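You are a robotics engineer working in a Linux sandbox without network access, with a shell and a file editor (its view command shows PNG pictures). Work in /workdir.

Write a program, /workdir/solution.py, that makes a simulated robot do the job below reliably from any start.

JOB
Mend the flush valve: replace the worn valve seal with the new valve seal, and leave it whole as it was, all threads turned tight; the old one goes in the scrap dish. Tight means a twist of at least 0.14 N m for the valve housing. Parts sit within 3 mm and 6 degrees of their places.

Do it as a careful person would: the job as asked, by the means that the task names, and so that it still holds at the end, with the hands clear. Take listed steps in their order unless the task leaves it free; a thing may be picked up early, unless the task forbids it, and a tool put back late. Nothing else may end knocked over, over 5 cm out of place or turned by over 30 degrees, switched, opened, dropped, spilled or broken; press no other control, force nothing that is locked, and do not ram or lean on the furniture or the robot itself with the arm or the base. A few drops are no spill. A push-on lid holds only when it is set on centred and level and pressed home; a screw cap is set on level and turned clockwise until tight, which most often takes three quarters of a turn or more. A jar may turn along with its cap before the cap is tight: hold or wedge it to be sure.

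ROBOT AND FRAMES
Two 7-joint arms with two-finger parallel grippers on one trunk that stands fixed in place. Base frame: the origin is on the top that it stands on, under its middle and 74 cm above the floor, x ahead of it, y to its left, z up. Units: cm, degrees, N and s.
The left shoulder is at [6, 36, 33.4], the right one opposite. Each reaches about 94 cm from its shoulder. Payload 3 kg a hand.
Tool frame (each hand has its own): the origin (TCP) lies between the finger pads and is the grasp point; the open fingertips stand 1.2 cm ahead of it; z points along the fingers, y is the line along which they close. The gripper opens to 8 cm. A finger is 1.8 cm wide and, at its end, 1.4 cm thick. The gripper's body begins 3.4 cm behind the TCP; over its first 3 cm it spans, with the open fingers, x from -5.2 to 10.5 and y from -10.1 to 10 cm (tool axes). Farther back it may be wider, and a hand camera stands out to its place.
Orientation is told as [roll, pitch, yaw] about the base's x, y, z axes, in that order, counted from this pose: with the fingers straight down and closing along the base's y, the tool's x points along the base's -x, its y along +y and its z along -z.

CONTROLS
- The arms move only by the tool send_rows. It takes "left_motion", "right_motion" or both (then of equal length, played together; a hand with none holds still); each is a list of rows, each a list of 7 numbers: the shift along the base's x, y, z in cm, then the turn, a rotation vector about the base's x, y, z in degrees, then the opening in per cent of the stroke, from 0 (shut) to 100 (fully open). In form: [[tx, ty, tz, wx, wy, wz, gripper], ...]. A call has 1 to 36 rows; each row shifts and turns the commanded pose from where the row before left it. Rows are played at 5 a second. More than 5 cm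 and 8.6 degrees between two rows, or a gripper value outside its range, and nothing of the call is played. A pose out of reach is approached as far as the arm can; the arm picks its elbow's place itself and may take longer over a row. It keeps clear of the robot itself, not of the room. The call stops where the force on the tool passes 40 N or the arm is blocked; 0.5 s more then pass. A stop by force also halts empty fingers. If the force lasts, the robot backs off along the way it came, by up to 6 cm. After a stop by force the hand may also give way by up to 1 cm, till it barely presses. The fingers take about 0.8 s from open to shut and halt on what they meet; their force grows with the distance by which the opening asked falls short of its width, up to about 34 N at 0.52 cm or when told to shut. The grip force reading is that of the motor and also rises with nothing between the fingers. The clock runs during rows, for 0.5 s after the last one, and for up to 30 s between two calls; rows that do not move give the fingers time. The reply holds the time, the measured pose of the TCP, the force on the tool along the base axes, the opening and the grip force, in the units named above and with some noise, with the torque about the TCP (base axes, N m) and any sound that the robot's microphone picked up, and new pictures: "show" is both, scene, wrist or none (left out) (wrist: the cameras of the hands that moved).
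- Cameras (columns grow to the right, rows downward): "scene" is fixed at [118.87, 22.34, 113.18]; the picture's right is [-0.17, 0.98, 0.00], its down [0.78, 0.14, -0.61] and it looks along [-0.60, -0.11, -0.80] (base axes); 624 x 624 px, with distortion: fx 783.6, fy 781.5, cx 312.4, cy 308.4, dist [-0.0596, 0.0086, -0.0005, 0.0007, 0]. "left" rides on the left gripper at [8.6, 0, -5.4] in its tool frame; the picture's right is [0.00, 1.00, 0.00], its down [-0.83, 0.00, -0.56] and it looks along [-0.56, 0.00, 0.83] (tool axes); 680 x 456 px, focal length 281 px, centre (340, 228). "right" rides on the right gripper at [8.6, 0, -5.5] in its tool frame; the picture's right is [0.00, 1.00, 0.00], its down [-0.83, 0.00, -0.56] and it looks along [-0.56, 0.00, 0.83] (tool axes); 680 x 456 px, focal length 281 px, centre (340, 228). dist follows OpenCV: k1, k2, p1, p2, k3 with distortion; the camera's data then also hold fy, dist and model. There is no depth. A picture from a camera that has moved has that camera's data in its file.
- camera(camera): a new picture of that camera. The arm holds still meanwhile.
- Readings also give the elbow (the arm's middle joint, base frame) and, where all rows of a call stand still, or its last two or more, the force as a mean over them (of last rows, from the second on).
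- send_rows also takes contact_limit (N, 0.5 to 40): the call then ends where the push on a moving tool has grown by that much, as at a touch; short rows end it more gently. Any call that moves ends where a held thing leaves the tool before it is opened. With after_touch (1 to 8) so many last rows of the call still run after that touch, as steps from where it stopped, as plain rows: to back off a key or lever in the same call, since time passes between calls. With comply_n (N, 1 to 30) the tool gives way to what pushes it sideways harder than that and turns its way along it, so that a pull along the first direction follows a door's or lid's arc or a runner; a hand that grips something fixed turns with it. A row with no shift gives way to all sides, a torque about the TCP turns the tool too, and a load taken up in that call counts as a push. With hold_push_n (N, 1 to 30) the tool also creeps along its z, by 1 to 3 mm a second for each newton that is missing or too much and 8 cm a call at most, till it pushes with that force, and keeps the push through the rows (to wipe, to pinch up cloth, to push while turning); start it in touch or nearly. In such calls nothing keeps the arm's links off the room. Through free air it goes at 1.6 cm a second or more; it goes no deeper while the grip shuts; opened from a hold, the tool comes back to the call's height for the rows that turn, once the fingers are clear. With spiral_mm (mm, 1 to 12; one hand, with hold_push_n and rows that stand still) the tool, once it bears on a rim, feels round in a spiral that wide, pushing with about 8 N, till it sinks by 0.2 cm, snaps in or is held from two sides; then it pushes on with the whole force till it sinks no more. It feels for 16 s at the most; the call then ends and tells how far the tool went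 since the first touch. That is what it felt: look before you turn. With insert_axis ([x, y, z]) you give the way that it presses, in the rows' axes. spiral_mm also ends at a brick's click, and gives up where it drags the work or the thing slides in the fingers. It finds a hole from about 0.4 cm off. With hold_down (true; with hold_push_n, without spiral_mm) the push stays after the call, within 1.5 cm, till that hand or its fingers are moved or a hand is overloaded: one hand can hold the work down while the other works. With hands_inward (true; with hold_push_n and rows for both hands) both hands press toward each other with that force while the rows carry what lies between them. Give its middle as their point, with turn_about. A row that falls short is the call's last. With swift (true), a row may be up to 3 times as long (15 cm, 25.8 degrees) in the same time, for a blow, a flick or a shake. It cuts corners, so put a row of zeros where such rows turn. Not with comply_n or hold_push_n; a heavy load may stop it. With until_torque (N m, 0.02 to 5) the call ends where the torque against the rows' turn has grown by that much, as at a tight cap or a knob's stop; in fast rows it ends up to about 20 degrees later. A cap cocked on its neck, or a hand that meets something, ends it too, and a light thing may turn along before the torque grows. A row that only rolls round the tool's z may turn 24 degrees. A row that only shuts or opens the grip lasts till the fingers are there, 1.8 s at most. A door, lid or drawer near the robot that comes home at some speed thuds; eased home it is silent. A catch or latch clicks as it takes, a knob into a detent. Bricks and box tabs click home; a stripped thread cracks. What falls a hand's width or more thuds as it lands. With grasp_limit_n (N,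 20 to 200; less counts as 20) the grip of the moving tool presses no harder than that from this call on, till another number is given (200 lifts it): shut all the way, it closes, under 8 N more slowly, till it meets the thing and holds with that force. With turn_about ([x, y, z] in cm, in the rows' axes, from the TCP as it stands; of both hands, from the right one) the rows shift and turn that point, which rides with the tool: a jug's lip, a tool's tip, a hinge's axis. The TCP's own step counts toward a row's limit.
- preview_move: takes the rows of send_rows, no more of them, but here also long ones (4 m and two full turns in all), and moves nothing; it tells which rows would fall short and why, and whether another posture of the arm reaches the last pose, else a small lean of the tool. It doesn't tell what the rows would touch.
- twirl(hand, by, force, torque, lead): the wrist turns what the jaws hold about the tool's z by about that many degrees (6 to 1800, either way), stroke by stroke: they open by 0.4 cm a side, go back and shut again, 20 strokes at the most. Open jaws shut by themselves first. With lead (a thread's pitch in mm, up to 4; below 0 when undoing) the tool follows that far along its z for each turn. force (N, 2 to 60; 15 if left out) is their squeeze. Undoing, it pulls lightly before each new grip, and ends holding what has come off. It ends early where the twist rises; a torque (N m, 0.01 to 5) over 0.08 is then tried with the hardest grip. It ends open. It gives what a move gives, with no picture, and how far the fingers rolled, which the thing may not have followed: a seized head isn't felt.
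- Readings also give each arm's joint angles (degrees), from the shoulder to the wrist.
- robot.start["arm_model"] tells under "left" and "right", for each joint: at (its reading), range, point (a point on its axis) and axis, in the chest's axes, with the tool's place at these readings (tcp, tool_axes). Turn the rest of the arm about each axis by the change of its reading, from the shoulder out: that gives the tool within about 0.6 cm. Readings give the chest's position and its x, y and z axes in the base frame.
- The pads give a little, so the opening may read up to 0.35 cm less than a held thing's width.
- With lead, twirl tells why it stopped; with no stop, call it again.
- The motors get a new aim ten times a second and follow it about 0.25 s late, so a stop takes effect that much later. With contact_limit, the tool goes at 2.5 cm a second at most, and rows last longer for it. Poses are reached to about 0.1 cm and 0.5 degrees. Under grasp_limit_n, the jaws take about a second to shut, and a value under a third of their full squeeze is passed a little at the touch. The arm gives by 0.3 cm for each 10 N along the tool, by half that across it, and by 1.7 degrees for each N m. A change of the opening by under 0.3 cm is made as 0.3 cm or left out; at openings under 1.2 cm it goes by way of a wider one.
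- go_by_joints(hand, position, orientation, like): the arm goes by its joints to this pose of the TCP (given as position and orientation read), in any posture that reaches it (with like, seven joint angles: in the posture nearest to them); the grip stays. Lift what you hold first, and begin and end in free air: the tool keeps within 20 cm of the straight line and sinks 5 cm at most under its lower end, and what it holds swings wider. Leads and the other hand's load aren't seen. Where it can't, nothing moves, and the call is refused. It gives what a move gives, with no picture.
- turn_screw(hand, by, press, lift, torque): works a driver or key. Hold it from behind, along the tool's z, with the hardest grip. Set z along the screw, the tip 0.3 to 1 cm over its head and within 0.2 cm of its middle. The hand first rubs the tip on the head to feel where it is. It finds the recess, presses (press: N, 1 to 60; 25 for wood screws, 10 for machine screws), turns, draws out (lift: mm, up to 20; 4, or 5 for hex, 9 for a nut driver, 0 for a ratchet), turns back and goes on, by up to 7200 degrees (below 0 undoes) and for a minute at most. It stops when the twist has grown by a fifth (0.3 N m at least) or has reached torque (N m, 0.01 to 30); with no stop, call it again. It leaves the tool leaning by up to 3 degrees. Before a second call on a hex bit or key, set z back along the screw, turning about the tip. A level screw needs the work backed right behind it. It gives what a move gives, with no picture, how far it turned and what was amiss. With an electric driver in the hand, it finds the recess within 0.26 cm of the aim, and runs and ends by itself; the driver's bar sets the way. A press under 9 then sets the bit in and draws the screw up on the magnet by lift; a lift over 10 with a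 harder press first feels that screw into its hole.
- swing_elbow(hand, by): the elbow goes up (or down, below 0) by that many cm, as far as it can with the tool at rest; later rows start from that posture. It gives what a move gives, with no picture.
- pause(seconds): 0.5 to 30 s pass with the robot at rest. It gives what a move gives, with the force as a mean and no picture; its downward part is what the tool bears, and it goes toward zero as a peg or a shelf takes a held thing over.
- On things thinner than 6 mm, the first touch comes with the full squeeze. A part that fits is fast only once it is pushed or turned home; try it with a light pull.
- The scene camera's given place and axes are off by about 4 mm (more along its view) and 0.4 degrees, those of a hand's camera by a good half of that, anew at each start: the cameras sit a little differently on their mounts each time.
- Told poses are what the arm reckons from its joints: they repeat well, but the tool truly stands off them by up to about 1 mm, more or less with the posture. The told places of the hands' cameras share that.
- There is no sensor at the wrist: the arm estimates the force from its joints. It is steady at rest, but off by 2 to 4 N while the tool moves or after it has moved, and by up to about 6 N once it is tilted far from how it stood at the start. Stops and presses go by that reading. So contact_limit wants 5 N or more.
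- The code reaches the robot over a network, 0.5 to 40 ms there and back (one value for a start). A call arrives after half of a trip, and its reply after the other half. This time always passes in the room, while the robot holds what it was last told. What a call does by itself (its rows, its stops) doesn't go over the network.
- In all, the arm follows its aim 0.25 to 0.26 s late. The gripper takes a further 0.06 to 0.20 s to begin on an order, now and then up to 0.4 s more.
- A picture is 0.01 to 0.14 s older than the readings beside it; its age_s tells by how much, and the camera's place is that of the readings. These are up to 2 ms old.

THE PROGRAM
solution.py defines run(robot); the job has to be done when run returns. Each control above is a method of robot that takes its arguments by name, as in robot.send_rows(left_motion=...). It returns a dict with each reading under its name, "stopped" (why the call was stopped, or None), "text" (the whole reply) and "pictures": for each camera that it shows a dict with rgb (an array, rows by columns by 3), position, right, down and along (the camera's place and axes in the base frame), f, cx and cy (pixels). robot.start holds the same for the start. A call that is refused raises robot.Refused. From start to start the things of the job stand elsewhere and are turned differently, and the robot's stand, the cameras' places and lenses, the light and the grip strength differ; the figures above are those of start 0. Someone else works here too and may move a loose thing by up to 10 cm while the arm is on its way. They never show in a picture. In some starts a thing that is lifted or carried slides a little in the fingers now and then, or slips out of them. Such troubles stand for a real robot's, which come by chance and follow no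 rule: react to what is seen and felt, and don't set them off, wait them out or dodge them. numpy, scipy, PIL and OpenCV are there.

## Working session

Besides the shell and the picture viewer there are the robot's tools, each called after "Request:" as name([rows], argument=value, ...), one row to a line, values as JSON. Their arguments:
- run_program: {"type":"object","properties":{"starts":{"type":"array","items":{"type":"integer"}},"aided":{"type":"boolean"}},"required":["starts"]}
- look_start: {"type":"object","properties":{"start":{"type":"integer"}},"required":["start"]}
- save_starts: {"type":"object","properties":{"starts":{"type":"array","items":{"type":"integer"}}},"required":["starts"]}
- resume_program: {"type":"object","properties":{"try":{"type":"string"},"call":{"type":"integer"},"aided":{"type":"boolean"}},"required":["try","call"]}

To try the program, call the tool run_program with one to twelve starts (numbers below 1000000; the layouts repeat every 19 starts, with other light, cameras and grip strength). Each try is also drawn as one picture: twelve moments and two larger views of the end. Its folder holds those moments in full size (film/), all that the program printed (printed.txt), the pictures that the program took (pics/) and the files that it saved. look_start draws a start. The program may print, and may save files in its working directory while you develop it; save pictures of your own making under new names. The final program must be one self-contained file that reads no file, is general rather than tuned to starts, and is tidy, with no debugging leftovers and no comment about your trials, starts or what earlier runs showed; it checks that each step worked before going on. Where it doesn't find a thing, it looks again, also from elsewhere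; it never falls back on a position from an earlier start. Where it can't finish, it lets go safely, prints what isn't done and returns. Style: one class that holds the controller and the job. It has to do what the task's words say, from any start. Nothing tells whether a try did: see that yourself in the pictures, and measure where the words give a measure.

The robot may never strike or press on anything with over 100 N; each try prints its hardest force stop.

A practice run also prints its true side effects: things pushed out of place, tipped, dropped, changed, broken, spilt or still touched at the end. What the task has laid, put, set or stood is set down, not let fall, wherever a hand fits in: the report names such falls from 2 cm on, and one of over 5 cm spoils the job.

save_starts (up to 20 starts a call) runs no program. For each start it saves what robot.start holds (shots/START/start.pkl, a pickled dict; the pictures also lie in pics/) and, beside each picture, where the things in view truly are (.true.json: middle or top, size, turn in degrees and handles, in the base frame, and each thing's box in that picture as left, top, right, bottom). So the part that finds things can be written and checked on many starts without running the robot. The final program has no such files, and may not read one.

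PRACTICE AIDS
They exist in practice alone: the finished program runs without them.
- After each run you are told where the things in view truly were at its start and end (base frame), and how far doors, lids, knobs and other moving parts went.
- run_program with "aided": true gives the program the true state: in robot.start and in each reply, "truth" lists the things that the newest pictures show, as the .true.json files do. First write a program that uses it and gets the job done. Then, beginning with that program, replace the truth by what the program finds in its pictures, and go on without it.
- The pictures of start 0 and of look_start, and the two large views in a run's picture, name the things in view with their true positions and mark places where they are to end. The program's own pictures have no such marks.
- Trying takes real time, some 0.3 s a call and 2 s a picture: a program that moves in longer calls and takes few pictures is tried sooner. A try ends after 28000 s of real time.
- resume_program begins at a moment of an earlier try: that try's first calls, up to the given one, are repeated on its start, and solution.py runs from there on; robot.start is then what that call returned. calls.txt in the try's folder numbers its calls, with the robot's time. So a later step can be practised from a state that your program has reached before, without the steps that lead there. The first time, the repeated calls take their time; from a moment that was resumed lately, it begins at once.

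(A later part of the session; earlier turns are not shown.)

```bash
        standing = ~clear[..., 0] & (self.inland > MAP_CELL)
        known = [(*pose[:2, 3], 8.5) for pose in self.things.values()]
        for x, y, radius in known + [(x, y, radius + 2.5) for x, y, radius, _ in TRUNK_POSTS]:
            standing &= np.hypot(cells[..., 0, 0] - x, cells[..., 0, 1] - y) > radius
        solid = ~clear & ndimage.binary_opening(standing)[..., None] & (cells[..., 2] < TALLEST)
        solid = ndimage.binary_propagation(solid & (cells[..., 2] == 0), np.ones((3, 3, 3)), solid)
        solid = np.logical_or.accumulate(solid[..., ::-1], 2)[..., ::-1]
        self.free_space = ndimage.distance_transform_edt(~solid) * MAP_CELL

    def solids(self, name):
        """The model of a thing; that of the valve has the parts that now show on it."""
        if name != "valve":
            return SOLIDS[name]
        shown = [part for part in SEATS if part in self.stack
                 and ("housing" not in self.stack or part in ("button", "housing", "base"))]
        return [(None if part == "worn seal" else colour, corners + UP * self.stack[part])
                for part in shown for colour, corners in SOLIDS[part]]

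    def spot(self, views, name, around, radius):
        """Note where the views show a thing near a place; tells whether they do."""
        solids = self.solids(name)
        pose, score = search(views, solids, around, radius)
        if score < 0.45:
            return False
        if "seal" in name:
            ring = pose[:3, 3] + 3.6 * heading(AZIMUTHS)
            if max(lookup(likeness(view, "wood"), project(view, ring)).mean() for view in views) < 0.4:
                pose = fit(views, solids, shifted(pose, UP * TRAY_FLOOR), ON_TABLE[:2])
        if name in self.things:  # the outline does not tell how a round thing is turned
            change = wrapped(yaw_of(pose) - yaw_of(self.things[name]), 180) * (name == "valve")
            pose = make_pose(pose[:3, 3], turned(self.things[name], change)[:3, :3])
        self.things[name] = pose
        return True

    def without_load(self, view):
        """The view with what the hand carries masked out."""
        load, hidden = self.loads[view["hand"]], view["hidden"].copy()
        for _, corners in self.solids(load["name"]) if load else ():
            cover(hidden, view, placed(view["tool"] @ load["grip"], corners * 1.1))
        return dict(view, hidden=hidden)

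    def look(self, hand, name):
        """Look at a thing, if need be from elsewhere; tells how far it is from where it was."""
        before = self.things[name]
        view = self.snap(hand)
        if self.loads[hand]:
            self.check_load(view)
        views = [self.without_load(view)]
        if not (self.spot(views, name, before[:3, 3], 2) or self.spot(views, name, before[:3, 3], 14)):
            self.hunt(hand, name, before[:3, 3])
            return np.inf
        return np.linalg.norm((self.things[name] - before)[:2, 3])

    def hunt(self, hand, name, around):
        """Look for a thing from high up, from more and more places."""
        self.withdraw(hand)
        views = []
        for offset in ((0, 0), (15, 0), (0, 15), (0, -15), (-12, 0)):
            poses = [hand_pose(at_height(around[:2] + offset, z), AZIMUTHS, 34) for z in (34, 44)]
            try:
                self.go_to(hand, np.concatenate(poses))
            except RuntimeError:
                continue
            views.append(self.without_load(self.snap(hand)))
            if self.spot(views, name, around, 15 + 8 * len(views)):
                return
        raise RuntimeError(f"the {name} is nowhere to be seen")

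    def held_solids(self, hand):
        name = self.loads[hand]["name"]
        if name == "button":
            return [("plain", body((1.69, 1.9)))]
        squash = min(self.width(hand) / 4.25, 1) if name == "seal" else 1
        return [(colour, corners * (1, squash, 1)) for colour, corners in self.solids(name)]

    def learn_load(self, view):
        """See how a thing sits in the fingers while it still stands level at a known height."""
        load = self.loads[view["hand"]]
        solids, pose = self.held_solids(view["hand"]), view["tool"] @ load["grip"]
        start = turned(pose, stance(view["tool"])[0] - yaw_of(pose))
        level = fit([view], solids, start, IN_HAND[:2], 0.6)
        load["grip"] = np.linalg.inv(view["tool"]) @ make_pose(level[:3, 3], pose[:3, :3])
        load["seen"] = np.linalg.inv(view["tool"]) @ fit([view], solids, level, IN_HAND, 0.2)

    def check_load(self, view):
        """Follow how far a carried thing has slid or tipped in the fingers."""
        load = self.loads[view["hand"]]
        if "seen" in load:
            pose = fit([view], self.held_solids(view["hand"]), view["tool"] @ load["seen"], IN_HAND, 0.6)
            seen = np.linalg.inv(view["tool"]) @ pose
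            load["grip"], load["seen"] = seen @ np.linalg.inv(load["seen"]) @ load["grip"], seen

    def valve_follows(self, hand, rise):
        """Raise the hand a little with what it grips; tells whether the valve's base comes along."""
        self.nudge(hand, rise)
        view, base = self.without_load(self.snap(hand)), self.things["valve"]
        scores = [clearness([view], SOLIDS["base"], fit([view], SOLIDS["base"], pose, ON_TABLE, 0.3))
                  for pose in (base, shifted(base, UP * rise))]
        return scores[1] > scores[0]
E
cat > src/f_plan.py <<'E'

    # ------------------------------------------------------------------ choosing how and where

    def place(self, name):
        return self.things[name][:3, 3]

    def either_hand(self, paths, hands=HANDS, **conditions):
        """Options for these paths while the other hand waits, the easiest first."""
        options = [option for hand in hands
                   for option in self.options(hand, paths, self.resting[OTHER[hand]], **conditions)]
        return sorted(options, key=self.effort)

    def grip_options(self, name, pose, lean=0.0, hands=HANDS):
        """Ways to grip a thing that stands in this pose, numbered by their turn about it."""
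        kind = "base" if name == "valve" and "housing" not in self.stack else name
        lift = 18 - pose[2, 3] if pose[2, 3] > 2 else 12
        paths = [down_to(grip_pose(kind, pose[:3, 3], yaw_of(pose) + turn, lean), lift) for turn in AZIMUTHS]
        return self.either_hand(paths, hands, skip=(name, "valve" if pose[2, 3] > 2 else "tray"))

    def carry_option(self, name, target, leans=(0,), keep_yaw=False):
        """The way to grip a loose thing so that the same hand can stand it at the target."""
        for lean in leans:
            ends = {(end["hand"], end["number"] * keep_yaw): end["merit"]
                    for end in self.grip_options(name, target, lean)[::-1]}
            starts = [(self.effort(start) - ends[key], start)
                      for start in self.grip_options(name, self.things[name], lean)
                      if (key := (start["hand"], start["number"] * keep_yaw)) in ends]
            if starts:
                return min(starts, key=lambda item: item[0])[1]
        return None

    def twist_options(self, place):
        """Ways to come down on the housing and turn it by a stroke, anticlockwise."""
        grips = grip_pose("valve", at_height(place, 0), AZIMUTHS[:, None] * 1.0)[:, 0]
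        paths = [np.concatenate([down_to(grip, 16), line(grip, turned(grip, STROKE), turn_step=24)])
                 for grip in grips]
        return self.either_hand(paths, skip=("valve",))

    def partner_paths(self, part, place, azimuth):
        """How the pulling hand may come down on a part, given the azimuth of the holding hand."""
        turns, lean = ((-40, -20, 0, 20, 40), 0) if part == "button" else ((160, 180, 200), 45)
        return [down_to(grip_pose(part, at_height(place, SEATS[part]), azimuth + turn, lean), 21 - SEATS[part])
                for turn in turns]

    def pairing(self, part, place):
        """The best options for one hand to hold the valve at a place while the other pulls a part."""
        close = dict(skip=("valve",), close_work=True)
        paths = [polyline(*holder_poses(place, azimuth, 7), holder_poses(place, azimuth, 12.6)[2])
                 for azimuth in AZIMUTHS]
        pairs = []
        for hand in HANDS:
            for hold in self.options(hand, paths, **close):
                partner = self.partner_paths(part, place, AZIMUTHS[hold["number"]])
                for pull in self.options(OTHER[hand], partner, self.balls(hand, hold["trace"][::2]), **close):
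                    pairs.append((dict(hold, other=self.balls(pull["hand"], pull["trace"])), pull))
        return max(pairs, key=lambda pair: pair[0]["merit"] + pair[1]["merit"], default=None)

    def elbow_room(self, place):
        """The least margin of the work that is still to be done on a valve at this place."""
        pairs = [self.pairing(part, place) for part in ("button", "worn seal") if part in self.stack]
        twists = self.twist_options(place)
        if None in pairs or not twists:
            return -1.0
        return min([max(twist["margin"] for twist in twists)] + [o["margin"] for pair in pairs for o in pair])

    def free_spots(self, name, near, wanted):
        """Bare places on the table for a thing, the roomiest and nearest first."""
        cells = np.argwhere(self.inland[::2, ::2] > 8) * 2
        spots = np.pad(cells * MAP_CELL, ((0, 0), (0, 1))) + MAP_CORNER
        room = self.room(spots, skip=(name,))
        merits = np.minimum(room, wanted) - 0.15 * np.linalg.norm(spots - at_height(near, 0), axis=1)
        chosen = []
        for i in np.argsort(-merits):
            if room[i] > THING_POSTS[name][0][0] + 4 and all(np.linalg.norm(spots[i] - s) > 5 for s in chosen):
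                chosen.append(spots[i])
                yield make_pose(spots[i], np.eye(3))
E
cat > src/g_hand.py <<'E'

    # ------------------------------------------------------------------ handling

    def hover(self, name, plan):
        """Bring a hand over a thing by a plan, which is made anew while the thing is found moved."""
        for _ in range(4):
            option = plan()
            if option is None:
                raise RuntimeError(f"no hand has room to work at the {name}")
            self.rest(OTHER[option["hand"]])
            self.travel(option)
            if self.look(option["hand"], name) < 1.2:
                return option
        raise RuntimeError(f"the {name} does not stay in its place")

    def close_on(self, hand, kind):
        self.jaws(hand, 0)
        if abs(self.width(hand) - GRIPS[kind][1]) > (0.7 if "seal" in kind else 0.4):
            raise RuntimeError(f"the {hand} hand has missed the {kind}")

    def grasp(self, option, name, kind, seat=0.0):
        """Come down from above on a thing, or on a part that sits that high on it, and grip it."""
        hand, (azimuth, lean) = option["hand"], stance(option["path"][0])
        grip_height, width, height = GRIPS[kind]
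        self.jaws(hand, width + 2.2)
        over = max(self.place(name)[2] + seat + height, ROD_TIP * (name == "valve")) + 3
        self.move(hand, lifted_to(grip_pose(kind, self.place(name), azimuth, lean), over), 2)
        if self.look(hand, name) > 1.2:
            raise RuntimeError(f"the {name} has moved")
        goal = grip_pose(kind, self.place(name) + UP * seat, azimuth, lean)
        self.move(hand, lifted_to(goal, over - 1), 1)
        self.creep(hand, shifted(goal, UP * 0.6))
        self.feel(hand, goal, 7, 0.2)
        self.close_on(hand, kind)

    def take(self, hand, name, pose):
        """Note that the hand has a thing, which stands in this pose, between its fingers."""
        self.loads[hand] = dict(name=name, grip=np.linalg.inv(self.pose(hand)) @ pose)
        if name not in ("valve", "worn seal"):
            self.learn_load(self.snap(hand))

    def pick(self, name, plan):
        """Lift a loose thing; tells with which hand."""
        option = self.hover(name, plan)
        hand = option["hand"]
        self.grasp(option, name, "base" if name == "valve" and "housing" not in self.stack else name)
        self.take(hand, name, self.things[name])
        del self.things[name]
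        self.move(hand, shifted(self.aim[hand], UP * 12), 2)
        return hand

    def carrying(self, name):
        return next((hand for hand in HANDS if self.loads[hand] and self.loads[hand]["name"] == name), None)

    def put_options(self, hand, target, turns=AZIMUTHS, lift=12, skip=()):
        """Ways for the hand to bring what it carries down to the target, turned by any of these."""
        to_tool = np.linalg.inv(self.loads[hand]["grip"])
        paths = [down_to(turned(target, turn) @ to_tool, lift) for turn in turns]
        return self.either_hand(paths, (hand,), skip=skip)

    def tool_over(self, hand, foot):
        """The hand's pose that has its load upright on this place, turned as it is now."""
        grip = self.loads[hand]["grip"]
        return make_pose(foot, spin(UP, yaw_of(self.aim[hand] @ grip))) @ np.linalg.inv(grip)

    def let_go(self, hand):
        self.bear(hand, 0)
        self.jaws(hand, max(self.width(hand), GRIPS[self.loads[hand]["name"]][1]) + 1.6)
        self.loads[hand] = None
        self.aim[hand] = self.pose(hand)

    def set_down(self, hand, foot):
        """Stand what the hand carries on the place below it, and see that it stands."""
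        load = self.loads[hand]
        self.check_load(self.snap(hand))
        goal = self.tool_over(hand, foot)
        self.move(hand, shifted(goal, UP * 3), 2)
        self.creep(hand, shifted(goal, UP * 1.0))
        if not self.feel(hand, shifted(goal, -UP), 5):
            raise RuntimeError(f"nothing bears the {load['name']}")
        self.things[load["name"]] = make_pose(foot, spin(UP, yaw_of(self.pose(hand) @ load["grip"])))
        self.let_go(hand)
        self.move(hand, shifted(self.aim[hand], UP * 12), 2)
        self.look(hand, load["name"])

    def park(self, hand):
        """Stand what the hand carries where it is in the way of nothing that is still to do."""
        name, valve = self.loads[hand]["name"], self.place("valve")
        needed = min(self.elbow_room(valve), 2) - 0.5
        over_seat = shifted(self.things["valve"], UP * SEATS[name])
        for target in itertools.islice(self.free_spots(name, valve, 13), 40):
            options = self.put_options(hand, target)
            self.things[name] = target
            fine = (options and self.elbow_room(valve) >= needed and self.carry_option(name, over_seat)
                    and ("seal" not in self.things or self.seal_option()))
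            del self.things[name]
            if fine:
                self.rest(OTHER[hand])
                self.travel(options[0])
                return self.set_down(hand, target[:3, 3])
        raise RuntimeError(f"there is no place for the {name}")

    def seal_option(self):
        """A way to lift the new seal, with the hand leaning no more than it must."""
        for lean in (0, 20, 40, -20, 55):
            for option in self.grip_options("seal", self.things["seal"], lean):
                return option
        return None

    def withdraw(self, hand):
        """Take a hand up and out from between the things, letting go of all but its load."""
        self.aim[hand] = self.pose(hand)
        azimuth, lean = stance(self.aim[hand])
        if not self.loads[hand] and self.opening[hand] == 0:
            self.bear(hand, 0)
            self.jaws(hand, self.width(hand) + 1.6)
        if lean > 70 and self.aim[hand][2, 3] < 16:
            gap = (self.place("valve") - self.aim[hand][:3, 3]) @ heading(azimuth)
            self.move(hand, shifted(self.aim[hand], -heading(azimuth) * max(12 - gap, 0)), 1.5)
        foot = self.aim[hand] @ (self.loads[hand]["grip"] if self.loads[hand] else np.eye(4))
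        if foot[2, 3] < 17:
            self.move(hand, shifted(self.aim[hand], UP * (19 - foot[2, 3])), 1.5)
E
cat > src/h_job.py <<'E'

    # ------------------------------------------------------------------ the steps of the job

    def survey(self):
        """Look over the table with both hands, find the things and map the rest."""
        for hand in HANDS:
            self.move(hand, lifted_to(self.aim[hand], 44))
        self.rest("left")
        views = []
        for shift in ((0, 0, 0), (8, 10, 4), (-6, 16, 0)):
            for hand in ("right", "left"):
                own = []
                for lookout in LOOKOUTS:
                    self.go_to(hand, hand_pose(on_side(hand, np.add(lookout, shift)), AZIMUTHS, 34))
                    own.append(self.snap(hand))
                self.rest(hand)
                self.calibrate(hand, own)
                views += own
            missing = [name for name in ("valve", "seal", "dish") if not self.spot(views, name, (35, 0), 55)]
            if not missing:
                self.things["tray"], self.home = self.things["seal"], self.things["valve"]
                return self.chart(views)
        raise RuntimeError(f"the {missing[0]} is nowhere to be seen")

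    def shift_valve(self, target, keep_yaw):
        if not self.carrying("valve"):
            self.pick("valve", lambda: self.carry_option("valve", target, (0, 15, 30), keep_yaw))
        hand = self.carrying("valve")
        options = self.put_options(hand, target, (-8, 0, 8) if keep_yaw else AZIMUTHS)
        if not options:
            raise RuntimeError("the valve cannot be stood there")
        self.travel(options[0])
        self.set_down(hand, target[:3, 3])

    def make_room(self):
        """Move the valve if both hands cannot work on it where it stands."""
        if "valve" in self.things and self.elbow_room(self.place("valve")) >= 0.5:
            return
        sites = []
        for target in itertools.islice(self.free_spots("valve", (42, 0), 16), 40):
            margin = self.elbow_room(target[:3, 3])
            if margin > 0 and (self.carrying("valve") or self.carry_option("valve", target, (0, 15, 30))):
                sites.append((margin, target))
                if margin > 2.5:
                    break
        if not sites:
            raise RuntimeError("there is no room to work on the valve")
        self.shift_valve(max(sites, key=lambda site: site[0])[1], False)

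    def meet(self, part, first):
        """Bring the first of the holding (0) and the pulling (1) hand to the valve; tells both options."""
        pair = []

        def plan():
            self.make_room()
            pair[:] = self.pairing(part, self.place("valve")) or (None, None)
            return pair[first]

        self.hover("valve", plan)
        return pair

    def swept(self, option):
        """The balls of an arm along a path that it is about to follow."""
        trace, _ = self.follow(option["hand"], self.joints(option["hand"])[None], option["path"][None])
        return self.balls(option["hand"], trace[0])

    def hold_valve(self, hand, azimuth, kind, height):
        """From behind the valve, grip its housing or its rod with a level hand."""
        self.jaws(hand, GRIPS[kind][1] + 2)
        self.move(hand, holder_poses(self.place("valve"), azimuth, height)[1], 2)
        if self.look(hand, "valve") > 1.2:
            raise RuntimeError("the valve has moved")
        goal = holder_poses(self.place("valve"), azimuth, height)[2]
        self.move(hand, shifted(goal, -4.5 * heading(azimuth)), 2)
        self.creep(hand, goal)
        self.close_on(hand, kind)

    def pull_button(self):
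        """One hand holds the housing down while the other pulls the button off."""
        if "button" in self.stack:
            hold, _ = self.meet("button", 0)
            holder, azimuth = hold["hand"], AZIMUTHS[hold["number"]]
            self.hold_valve(holder, azimuth, "housing", 7)
            hand, paths = OTHER[holder], self.partner_paths("button", self.place("valve"), azimuth)
            options = self.options(hand, paths, self.standing(holder), skip=("valve",), close_work=True)
            if not options:
                raise RuntimeError("the second hand has no room")
            self.travel(options[0])
            self.grasp(options[0], "valve", "button", SEATS["button"])
            seated = shifted(self.things["valve"], UP * SEATS["button"])
            grip = np.linalg.inv(self.pose(hand)) @ seated
            self.nudge(hand, 4.5, 0.15)
            self.close_on(hand, "button")
            self.aim[hand] = self.pose(hand)
            self.take(hand, "button", self.aim[hand] @ grip)
            del self.stack["button"]
            self.withdraw(hand)
            self.withdraw(holder)
        self.put_aside("button")

    def put_aside(self, part):
        hand = self.carrying(part)
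        if hand:
            self.rest(OTHER[hand])
            self.park(hand)

    def stroke(self, hand, degrees, push, rate=16, **options):
        """Turn the gripped housing while pressing the valve on the table; tells how far it went."""
        start = self.aim[hand]
        self.bear(hand, push)
        goal = turned(self.aim[hand], degrees)
        stopped = self.send(hand, line(self.aim[hand], goal, turn_step=rate), **options)
        if stopped and "torque" not in stopped:
            raise RuntimeError(f"the {hand} hand was stopped in a turn: {stopped}")
        return turn_between(start, self.aim[hand])[2]

    def regrip(self, hand, azimuth):
        """Open round the housing, turn the hand to this azimuth and grip again."""
        self.bear(hand, 0)
        self.jaws(hand, 8)
        self.aim[hand] = self.pose(hand)
        goal = grip_pose("housing", at_height(self.aim[hand][:3, 3], self.stack["housing"]), azimuth)
        self.move(hand, goal)
        self.look(hand, "valve")
        self.move(hand, shifted(goal, at_height(self.place("valve") - goal[:3, 3], 0)))
        self.close_on(hand, "housing")

    def wind(self, degrees):
        """Note how far the housing has been turned on, and so how high it stands."""
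        self.screwed = max(self.screwed + degrees, -360)
        self.stack["housing"] = SEATS["housing"] + 0.6 * np.clip(1 - self.screwed / THREAD, 0, 1)

    def unscrew_housing(self):
        """Turn the housing off, pressing the valve on the table so that it does not turn along."""
        if "housing" in self.stack:
            option = self.hover("valve", lambda: next(iter(self.twist_options(self.place("valve"))), None))
            hand, azimuth = option["hand"], stance(option["path"][0])[0]
            self.grasp(option, "valve", "housing", self.stack["housing"])
            push = 24
            for _ in range(16):
                before, tight = yaw_of(self.things["valve"]), self.screwed > THREAD - 20
                went = self.stroke(hand, 40, push, 5) if tight else self.stroke(hand, STROKE, 8)
                self.regrip(hand, azimuth)
                self.wind(wrapped(yaw_of(self.things["valve"]) - before) - went)
                push = 33
                if self.screwed < -30:
                    self.take(hand, "housing", shifted(self.things["valve"], UP * self.stack["housing"]))
                    if not self.valve_follows(hand, 1.5):
                        break
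                    self.loads[hand] = None
                    self.nudge(hand, -1.5)
                    self.screwed = 100
            else:
                raise RuntimeError("the housing does not come off")
            del self.stack["housing"]
            self.move(hand, shifted(self.aim[hand], UP * 14), 1)
        self.put_aside("housing")

    def lift_plunger(self):
        """Draw the plunger, with the float on it, off the rod."""
        if "plunger" in self.stack:
            def seated():
                return shifted(self.things["valve"], UP * SEATS["plunger"])

            option = self.hover("valve", lambda: next(iter(self.grip_options("plunger", seated())), None))
            hand = option["hand"]
            self.grasp(option, "valve", "plunger", SEATS["plunger"])
            self.take(hand, "plunger", seated())
            del self.stack["plunger"]
            self.move(hand, shifted(self.aim[hand], UP * 13), 1)
        self.put_aside("plunger")

    def pull_worn_seal(self):
        """Draw the worn seal up the rod, which the other hand holds first above and then below it."""
        if "worn seal" not in self.stack:
            return
        hold, pull = self.meet("worn seal", 1)
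        holder, hand, azimuth = hold["hand"], pull["hand"], AZIMUTHS[hold["number"]]
        hold["other"] = self.swept(pull)
        self.grasp(pull, "valve", "worn seal", self.stack["worn seal"])
        low = self.aim[hand]
        grip = np.linalg.inv(low) @ shifted(self.things["valve"], UP * self.stack["worn seal"])
        self.travel(hold)
        for height, reach in ((12.6, 9.0), (7.0, ROD_TIP + 2.0)):
            if self.stack["worn seal"] < reach - 0.8:
                self.hold_valve(holder, azimuth, "base", height)
                self.nudge(hand, reach + 0.5 - self.stack["worn seal"], 0.2)
                self.bear(hand, 0)
                self.stack["worn seal"] = (self.pose(hand) @ grip)[2, 3]
                self.close_on(hand, "worn seal")
                self.jaws(holder, 2.6)
                self.move(holder, holder_poses(self.place("valve"), azimuth, height)[1], 1.5)
        self.aim[hand] = self.pose(hand)
        self.take(hand, "worn seal", self.aim[hand] @ grip)
        del self.stack["worn seal"]
        self.withdraw(hand)
        self.withdraw(holder)

    def scrap_worn_seal(self):
        """Lay the worn seal in the dish, by way of the table if that hand cannot get there."""
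        def target():
            return shifted(self.things["dish"], UP * TRAY_FLOOR)

        hand = self.carrying("worn seal")
        if hand:
            self.rest(OTHER[hand])
        if hand and not self.put_options(hand, target(), skip=("dish",)):
            self.park(hand)
        if not self.carrying("worn seal"):
            hand = self.pick("worn seal", lambda: self.carry_option("worn seal", target(), (0, 20, 40)))
        self.hover("dish", lambda: next(iter(self.put_options(hand, target(), skip=("dish",))), None))
        azimuth, lean = stance(self.aim[hand])
        self.set_down(hand, target()[:3, 3] - heading(azimuth) * lean / 45)
        if np.linalg.norm((self.place("worn seal") - self.place("dish"))[:2]) > 3.5:
            raise RuntimeError("the worn seal is not in the dish")

    def bring(self, part, turn=None):
        """Carry a part to just over the tip of the rod, if need be at a given turn; tells the hand."""
        def seated():
            return turned(shifted(self.things["valve"], UP * SEATS[part]), turn or 0)

        def pick_plan():
            return self.carry_option(part, seated(), keep_yaw=turn is not None) or self.carry_option(part, seated())

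        def put_plan():
            ways = [self.put_options(hand, seated(), turns, 18 - SEATS[part], ("valve",))
                    for turns in ((AZIMUTHS,) if turn is None else ((0,), AZIMUTHS))]
            return next(itertools.chain(*ways), None)

        if part == "seal" and not self.carrying(part) and pick_plan() is None:
            self.park(self.pick(part, self.seal_option))
        hand = self.carrying(part) or self.pick(part, pick_plan)
        self.hover("valve", put_plan)
        for height in (1.6, 0.9, 0.4):
            self.move(hand, self.tool_over(hand, self.place("valve") + UP * (ROD_TIP + height)), 0.5)
        return hand

    def foot_height(self, hand):
        return (self.pose(hand) @ self.loads[hand]["grip"])[2, 3]

    def sink(self, hand, height, limit, step=0.15):
        """Lower the load's foot to this height, unless it takes too much; tells where it got."""
        drop = self.foot_height(hand) - height
        self.feel(hand, shifted(self.aim[hand], -UP * drop), limit, step)
        self.nudge(hand, 0)
        return self.foot_height(hand)

    def thread_on(self, hand, height, limit):
        """Get the load over the tip of the rod down to this height, feeling round if it catches."""
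        if self.sink(hand, height - limit / 2 / STIFFNESS, limit) < height + 0.4:
            return
        self.bear(hand, 2)
        self.send(hand, self.aim[hand][None].repeat(3, 0), hold_push_n=9, spiral_mm=5)
        self.aim[hand] = self.pose(hand)
        if self.sink(hand, height - limit / 2 / STIFFNESS, limit) > height + 0.4:
            raise RuntimeError(f"the {self.loads[hand]['name']} does not go on the rod")

    def leave_on(self, hand, height):
        self.stack[self.loads[hand]["name"]] = height
        self.let_go(hand)
        self.withdraw(hand)
        self.look(hand, "valve")

    def fit_seal(self):
        """Push the new seal on the rod as far as the hand can; the plunger takes it home."""
        if "seal" not in self.stack:
            hand = self.bring("seal")
            self.thread_on(hand, 11.0, 26)
            self.bear(hand, 0)
            self.leave_on(hand, self.foot_height(hand))

    def fit_plunger(self):
        if "plunger" not in self.stack:
            hand = self.bring("plunger")
            self.thread_on(hand, 12.9, 7)
            self.sink(hand, SEATS["plunger"] - 2.5, 30, 0.2)
            self.bear(hand, 3)
            self.check_load(self.snap(hand))
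            self.stack["seal"] = self.foot_height(hand) - GRIPS["seal"][2]
            if self.stack["seal"] > SEATS["seal"] + 0.35:
                raise RuntimeError("the seal has not gone home")
            self.stack["seal"] = SEATS["seal"]
            self.leave_on(hand, SEATS["plunger"])

    def set_housing_on(self):
        if "housing" not in self.stack:
            hand = self.bring("housing")
            self.sink(hand, 5.0, 9, 0.45)
            if self.sink(hand, 1.8, 8) > 3.3:
                raise RuntimeError("the housing does not go down on its thread")
            self.screwed = 0
            self.leave_on(hand, SEATS["housing"] + 0.6)

    def tighten_housing(self):
        """Turn the housing on till it is tight, and prove the twist with a last slow turn."""
        option = self.hover("valve", lambda: next(iter(self.twist_options(self.place("valve"))), None))
        hand, azimuth = option["hand"], stance(option["path"][-1])[0]
        self.grasp(option, "valve", "housing", self.stack["housing"])
        for _ in range(16):
            before = yaw_of(self.things["valve"])
            self.regrip(hand, azimuth)
            went = self.stroke(hand, -STROKE, 22, 10, until_torque=0.25)
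            self.wind(wrapped(yaw_of(self.things["valve"]) - before) - went)
            if went > 2 - STROKE and self.screwed > THREAD - 150:
                self.regrip(hand, azimuth)
                self.bear(hand, 24)
                slack = self.reading[hand + "_ft_torque"][2]
                self.stroke(hand, -6, 24, 1.5)
                self.nudge(hand, 0)
                if self.reading[hand + "_ft_torque"][2] - slack > 0.2:
                    self.stack["housing"] = SEATS["housing"]
                    self.withdraw(hand)
                    self.look(hand, "valve")
                    return
        raise RuntimeError("the housing does not get tight")

    def fit_button(self):
        """Press the button on until it snaps, or holds when it is pulled."""
        hand = self.bring("button", 0)
        self.thread_on(hand, SEATS["button"] + 0.5, 9)
        self.heard = ""
        self.sink(hand, SEATS["button"] - 2, 30, 0.1)
        self.bear(hand, 0)
        if "snap" not in self.heard:
            if not self.valve_follows(hand, 1.2):
                raise RuntimeError("the button does not hold")
            self.nudge(hand, -1.2)
        self.leave_on(hand, SEATS["button"])

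    def return_valve(self):
        """Stand the valve back as it stood, if the work has moved or turned it."""
        if "valve" in self.things:
            off = np.linalg.inv(self.home) @ self.things["valve"]
            if np.linalg.norm(off[:2, 3]) < 3 and abs(yaw_of(off)) < 18:
                return
        self.shift_valve(self.home, True)

    def clear_hands(self):
        for hand in HANDS:
            self.withdraw(hand)
        for hand in HANDS:
            self.rest(hand)

    def steps(self):
        return [("look over the table", self.survey),
                ("pull the button off", self.pull_button),
                ("unscrew the housing", self.unscrew_housing),
                ("lift the plunger off", self.lift_plunger),
                ("pull the worn seal off", self.pull_worn_seal),
                ("lay the worn seal in the scrap dish", self.scrap_worn_seal),
                ("put the new seal on", self.fit_seal),
                ("push the seal home with the plunger", self.fit_plunger),
                ("set the housing on", self.set_housing_on),
                ("turn the housing tight", self.tighten_housing),
                ("press the button on", self.fit_button),
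                ("stand the valve back in its place", self.return_valve),
                ("take the hands clear", self.clear_hands)]
E
cat > tmp/p5.py <<'E'
import types
exec(open('tmp/v0.py').read())
exec(''.join(open(f).read() for f in sorted(glob.glob('src/[b-y]_*.py'))))
def make(i):
    s=pickle.load(open(f'shots/{i}/start.pkl','rb'))
    j=ValveJob(types.SimpleNamespace(start=s))
    M={h:calib(i,h) for h in HANDS}
    V=[load(f'surv/{i}/{h}{k}.pkl',M) for h in HANDS for k in range(3)]
    for n in("valve","seal","dish"): assert j.spot(V,n,(35,0),55)
    j.things['tray']=j.home=j.things['seal']; j.chart(V)
    j.reading.update(pickle.load(open(f'surv/{i}/scene.pkl','rb'))['state'])
    j.resting={h:j.standing(h) for h in HANDS}
    return j
if __name__=='__main__':
  for i in map(int,sys.argv[1:] or range(19)):
    j=make(i); t=time.time(); V=j.place('valve')
    o=f'{i} V {V[:2]} room {j.elbow_room(V):.1f}'
    for p in('button','worn seal'):
        r=j.pairing(p,V); o+=f' | {p[:4]} '+(f"H {r[0]['hand']} {AZIMUTHS[r[0]['number']]:.0f} {r[0]['margin']:.1f} {r[1]['margin']:.1f}" if r else '-')
    s=j.seal_option(); o+=' | seal '+(f"{s['hand']} lean {stance(s['path'][0])[1]:.0f} m {s['margin']:.1f}" if s else 'NONE')
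    c=j.carry_option('seal',shifted(j.things['valve'],UP*3.4)); o+=' direct '+str(c and c['hand'])
    print(o,'t',round(time.time()-t,1))
E
sed -i 's/grips = grip_pose("valve", at_height(place, 0), AZIMUTHS\[:, None\] \* 1.0)\[:, 0\]/grips = grip_pose("valve", at_height(place, 0), AZIMUTHS)/' src/f_plan.py; python tmp/p5.py
```

```text
0 V [41.49  8.83] room 1.7 | butt H right 120 7.6 3.0 | worn H right 60 1.7 3.7 | seal left lean 20 m 1.6 direct None t 1.0
1 V [33.93 -1.08] room 2.2 | butt H right 135 4.9 3.0 | worn H left 195 2.2 2.7 | seal left lean 0 m 0.8 direct left t 0.9
2 V [ 8.94 19.14] room -1.0 | butt - | worn - | seal right lean 40 m 2.0 direct None t 0.4
3 V [42.96  8.61] room 0.6 | butt H right 150 4.2 2.9 | worn H right 75 3.1 0.6 | seal left lean 0 m 0.2 direct left t 1.0
4 V [40.2  -4.89] room 2.9 | butt H right 120 8.2 5.7 | worn H left 210 2.9 4.3 | seal left lean 0 m 0.8 direct left t 1.0
5 V [ 6.62 16.7 ] room -1.0 | butt - | worn - | seal left lean 40 m 0.8 direct None t 0.4
6 V [42.47 -4.53] room 2.3 | butt H right 120 8.2 6.0 | worn H right 90 4.3 2.3 | seal left lean 0 m 1.9 direct left t 0.9
7 V [ 48.99 -17.73] room 2.5 | butt H left 240 6.1 5.2 | worn H right 135 2.5 3.2 | seal right lean 0 m 2.7 direct right t 0.9
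8 V [53.01  8.9 ] room 2.9 | butt H right 120 7.0 3.0 | worn H right 60 2.9 3.6 | seal left lean 0 m 2.3 direct left t 0.9
9 V [35.45  3.44] room 0.1 | butt H right 135 6.1 0.1 | worn H right 75 1.0 0.8 | seal left lean 20 m 2.2 direct None t 0.9
10 V [40.92  5.85] room 2.8 | butt H right 120 8.3 3.0 | worn H right 75 3.2 2.8 | seal left lean 0 m 0.0 direct left t 1.0
11 V [ 52.63 -14.69] room 2.8 | butt H left 240 5.8 7.4 | worn H right 120 2.8 4.8 | seal right lean 0 m 3.0 direct right t 0.9
12 V [38.75 10.48] room -1.0 | butt H right 135 7.8 1.2 | worn - | seal left lean 0 m 0.1 direct None t 0.9
13 V [43.87  1.02] room 2.7 | butt H right 120 6.4 4.2 | worn H right 90 5.1 2.7 | seal left lean 20 m 2.1 direct None t 1.1
14 V [48.18 -7.82] room 4.8 | butt H left 255 8.1 7.5 | worn H left 285 4.8 6.1 | seal right lean 0 m 3.1 direct right t 1.2
15 V [21.44 17.55] room -1.0 | butt - | worn - | seal left lean 55 m 0.6 direct None t 0.5
16 V [ 49.79 -15.32] room 3.5 | butt H right 120 3.5 4.0 | worn H right 120 3.5 4.7 | seal right lean 0 m 1.8 direct right t 0.9
17 V [53.45  8.1 ] room 2.8 | butt H right 105 7.2 3.1 | worn H right 60 2.8 4.1 | seal left lean 0 m 2.8 direct left t 0.9
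18 V [27.75  3.73] room -1.0 | butt - | worn - | seal left lean 20 m 1.3 direct None t 0.8
```

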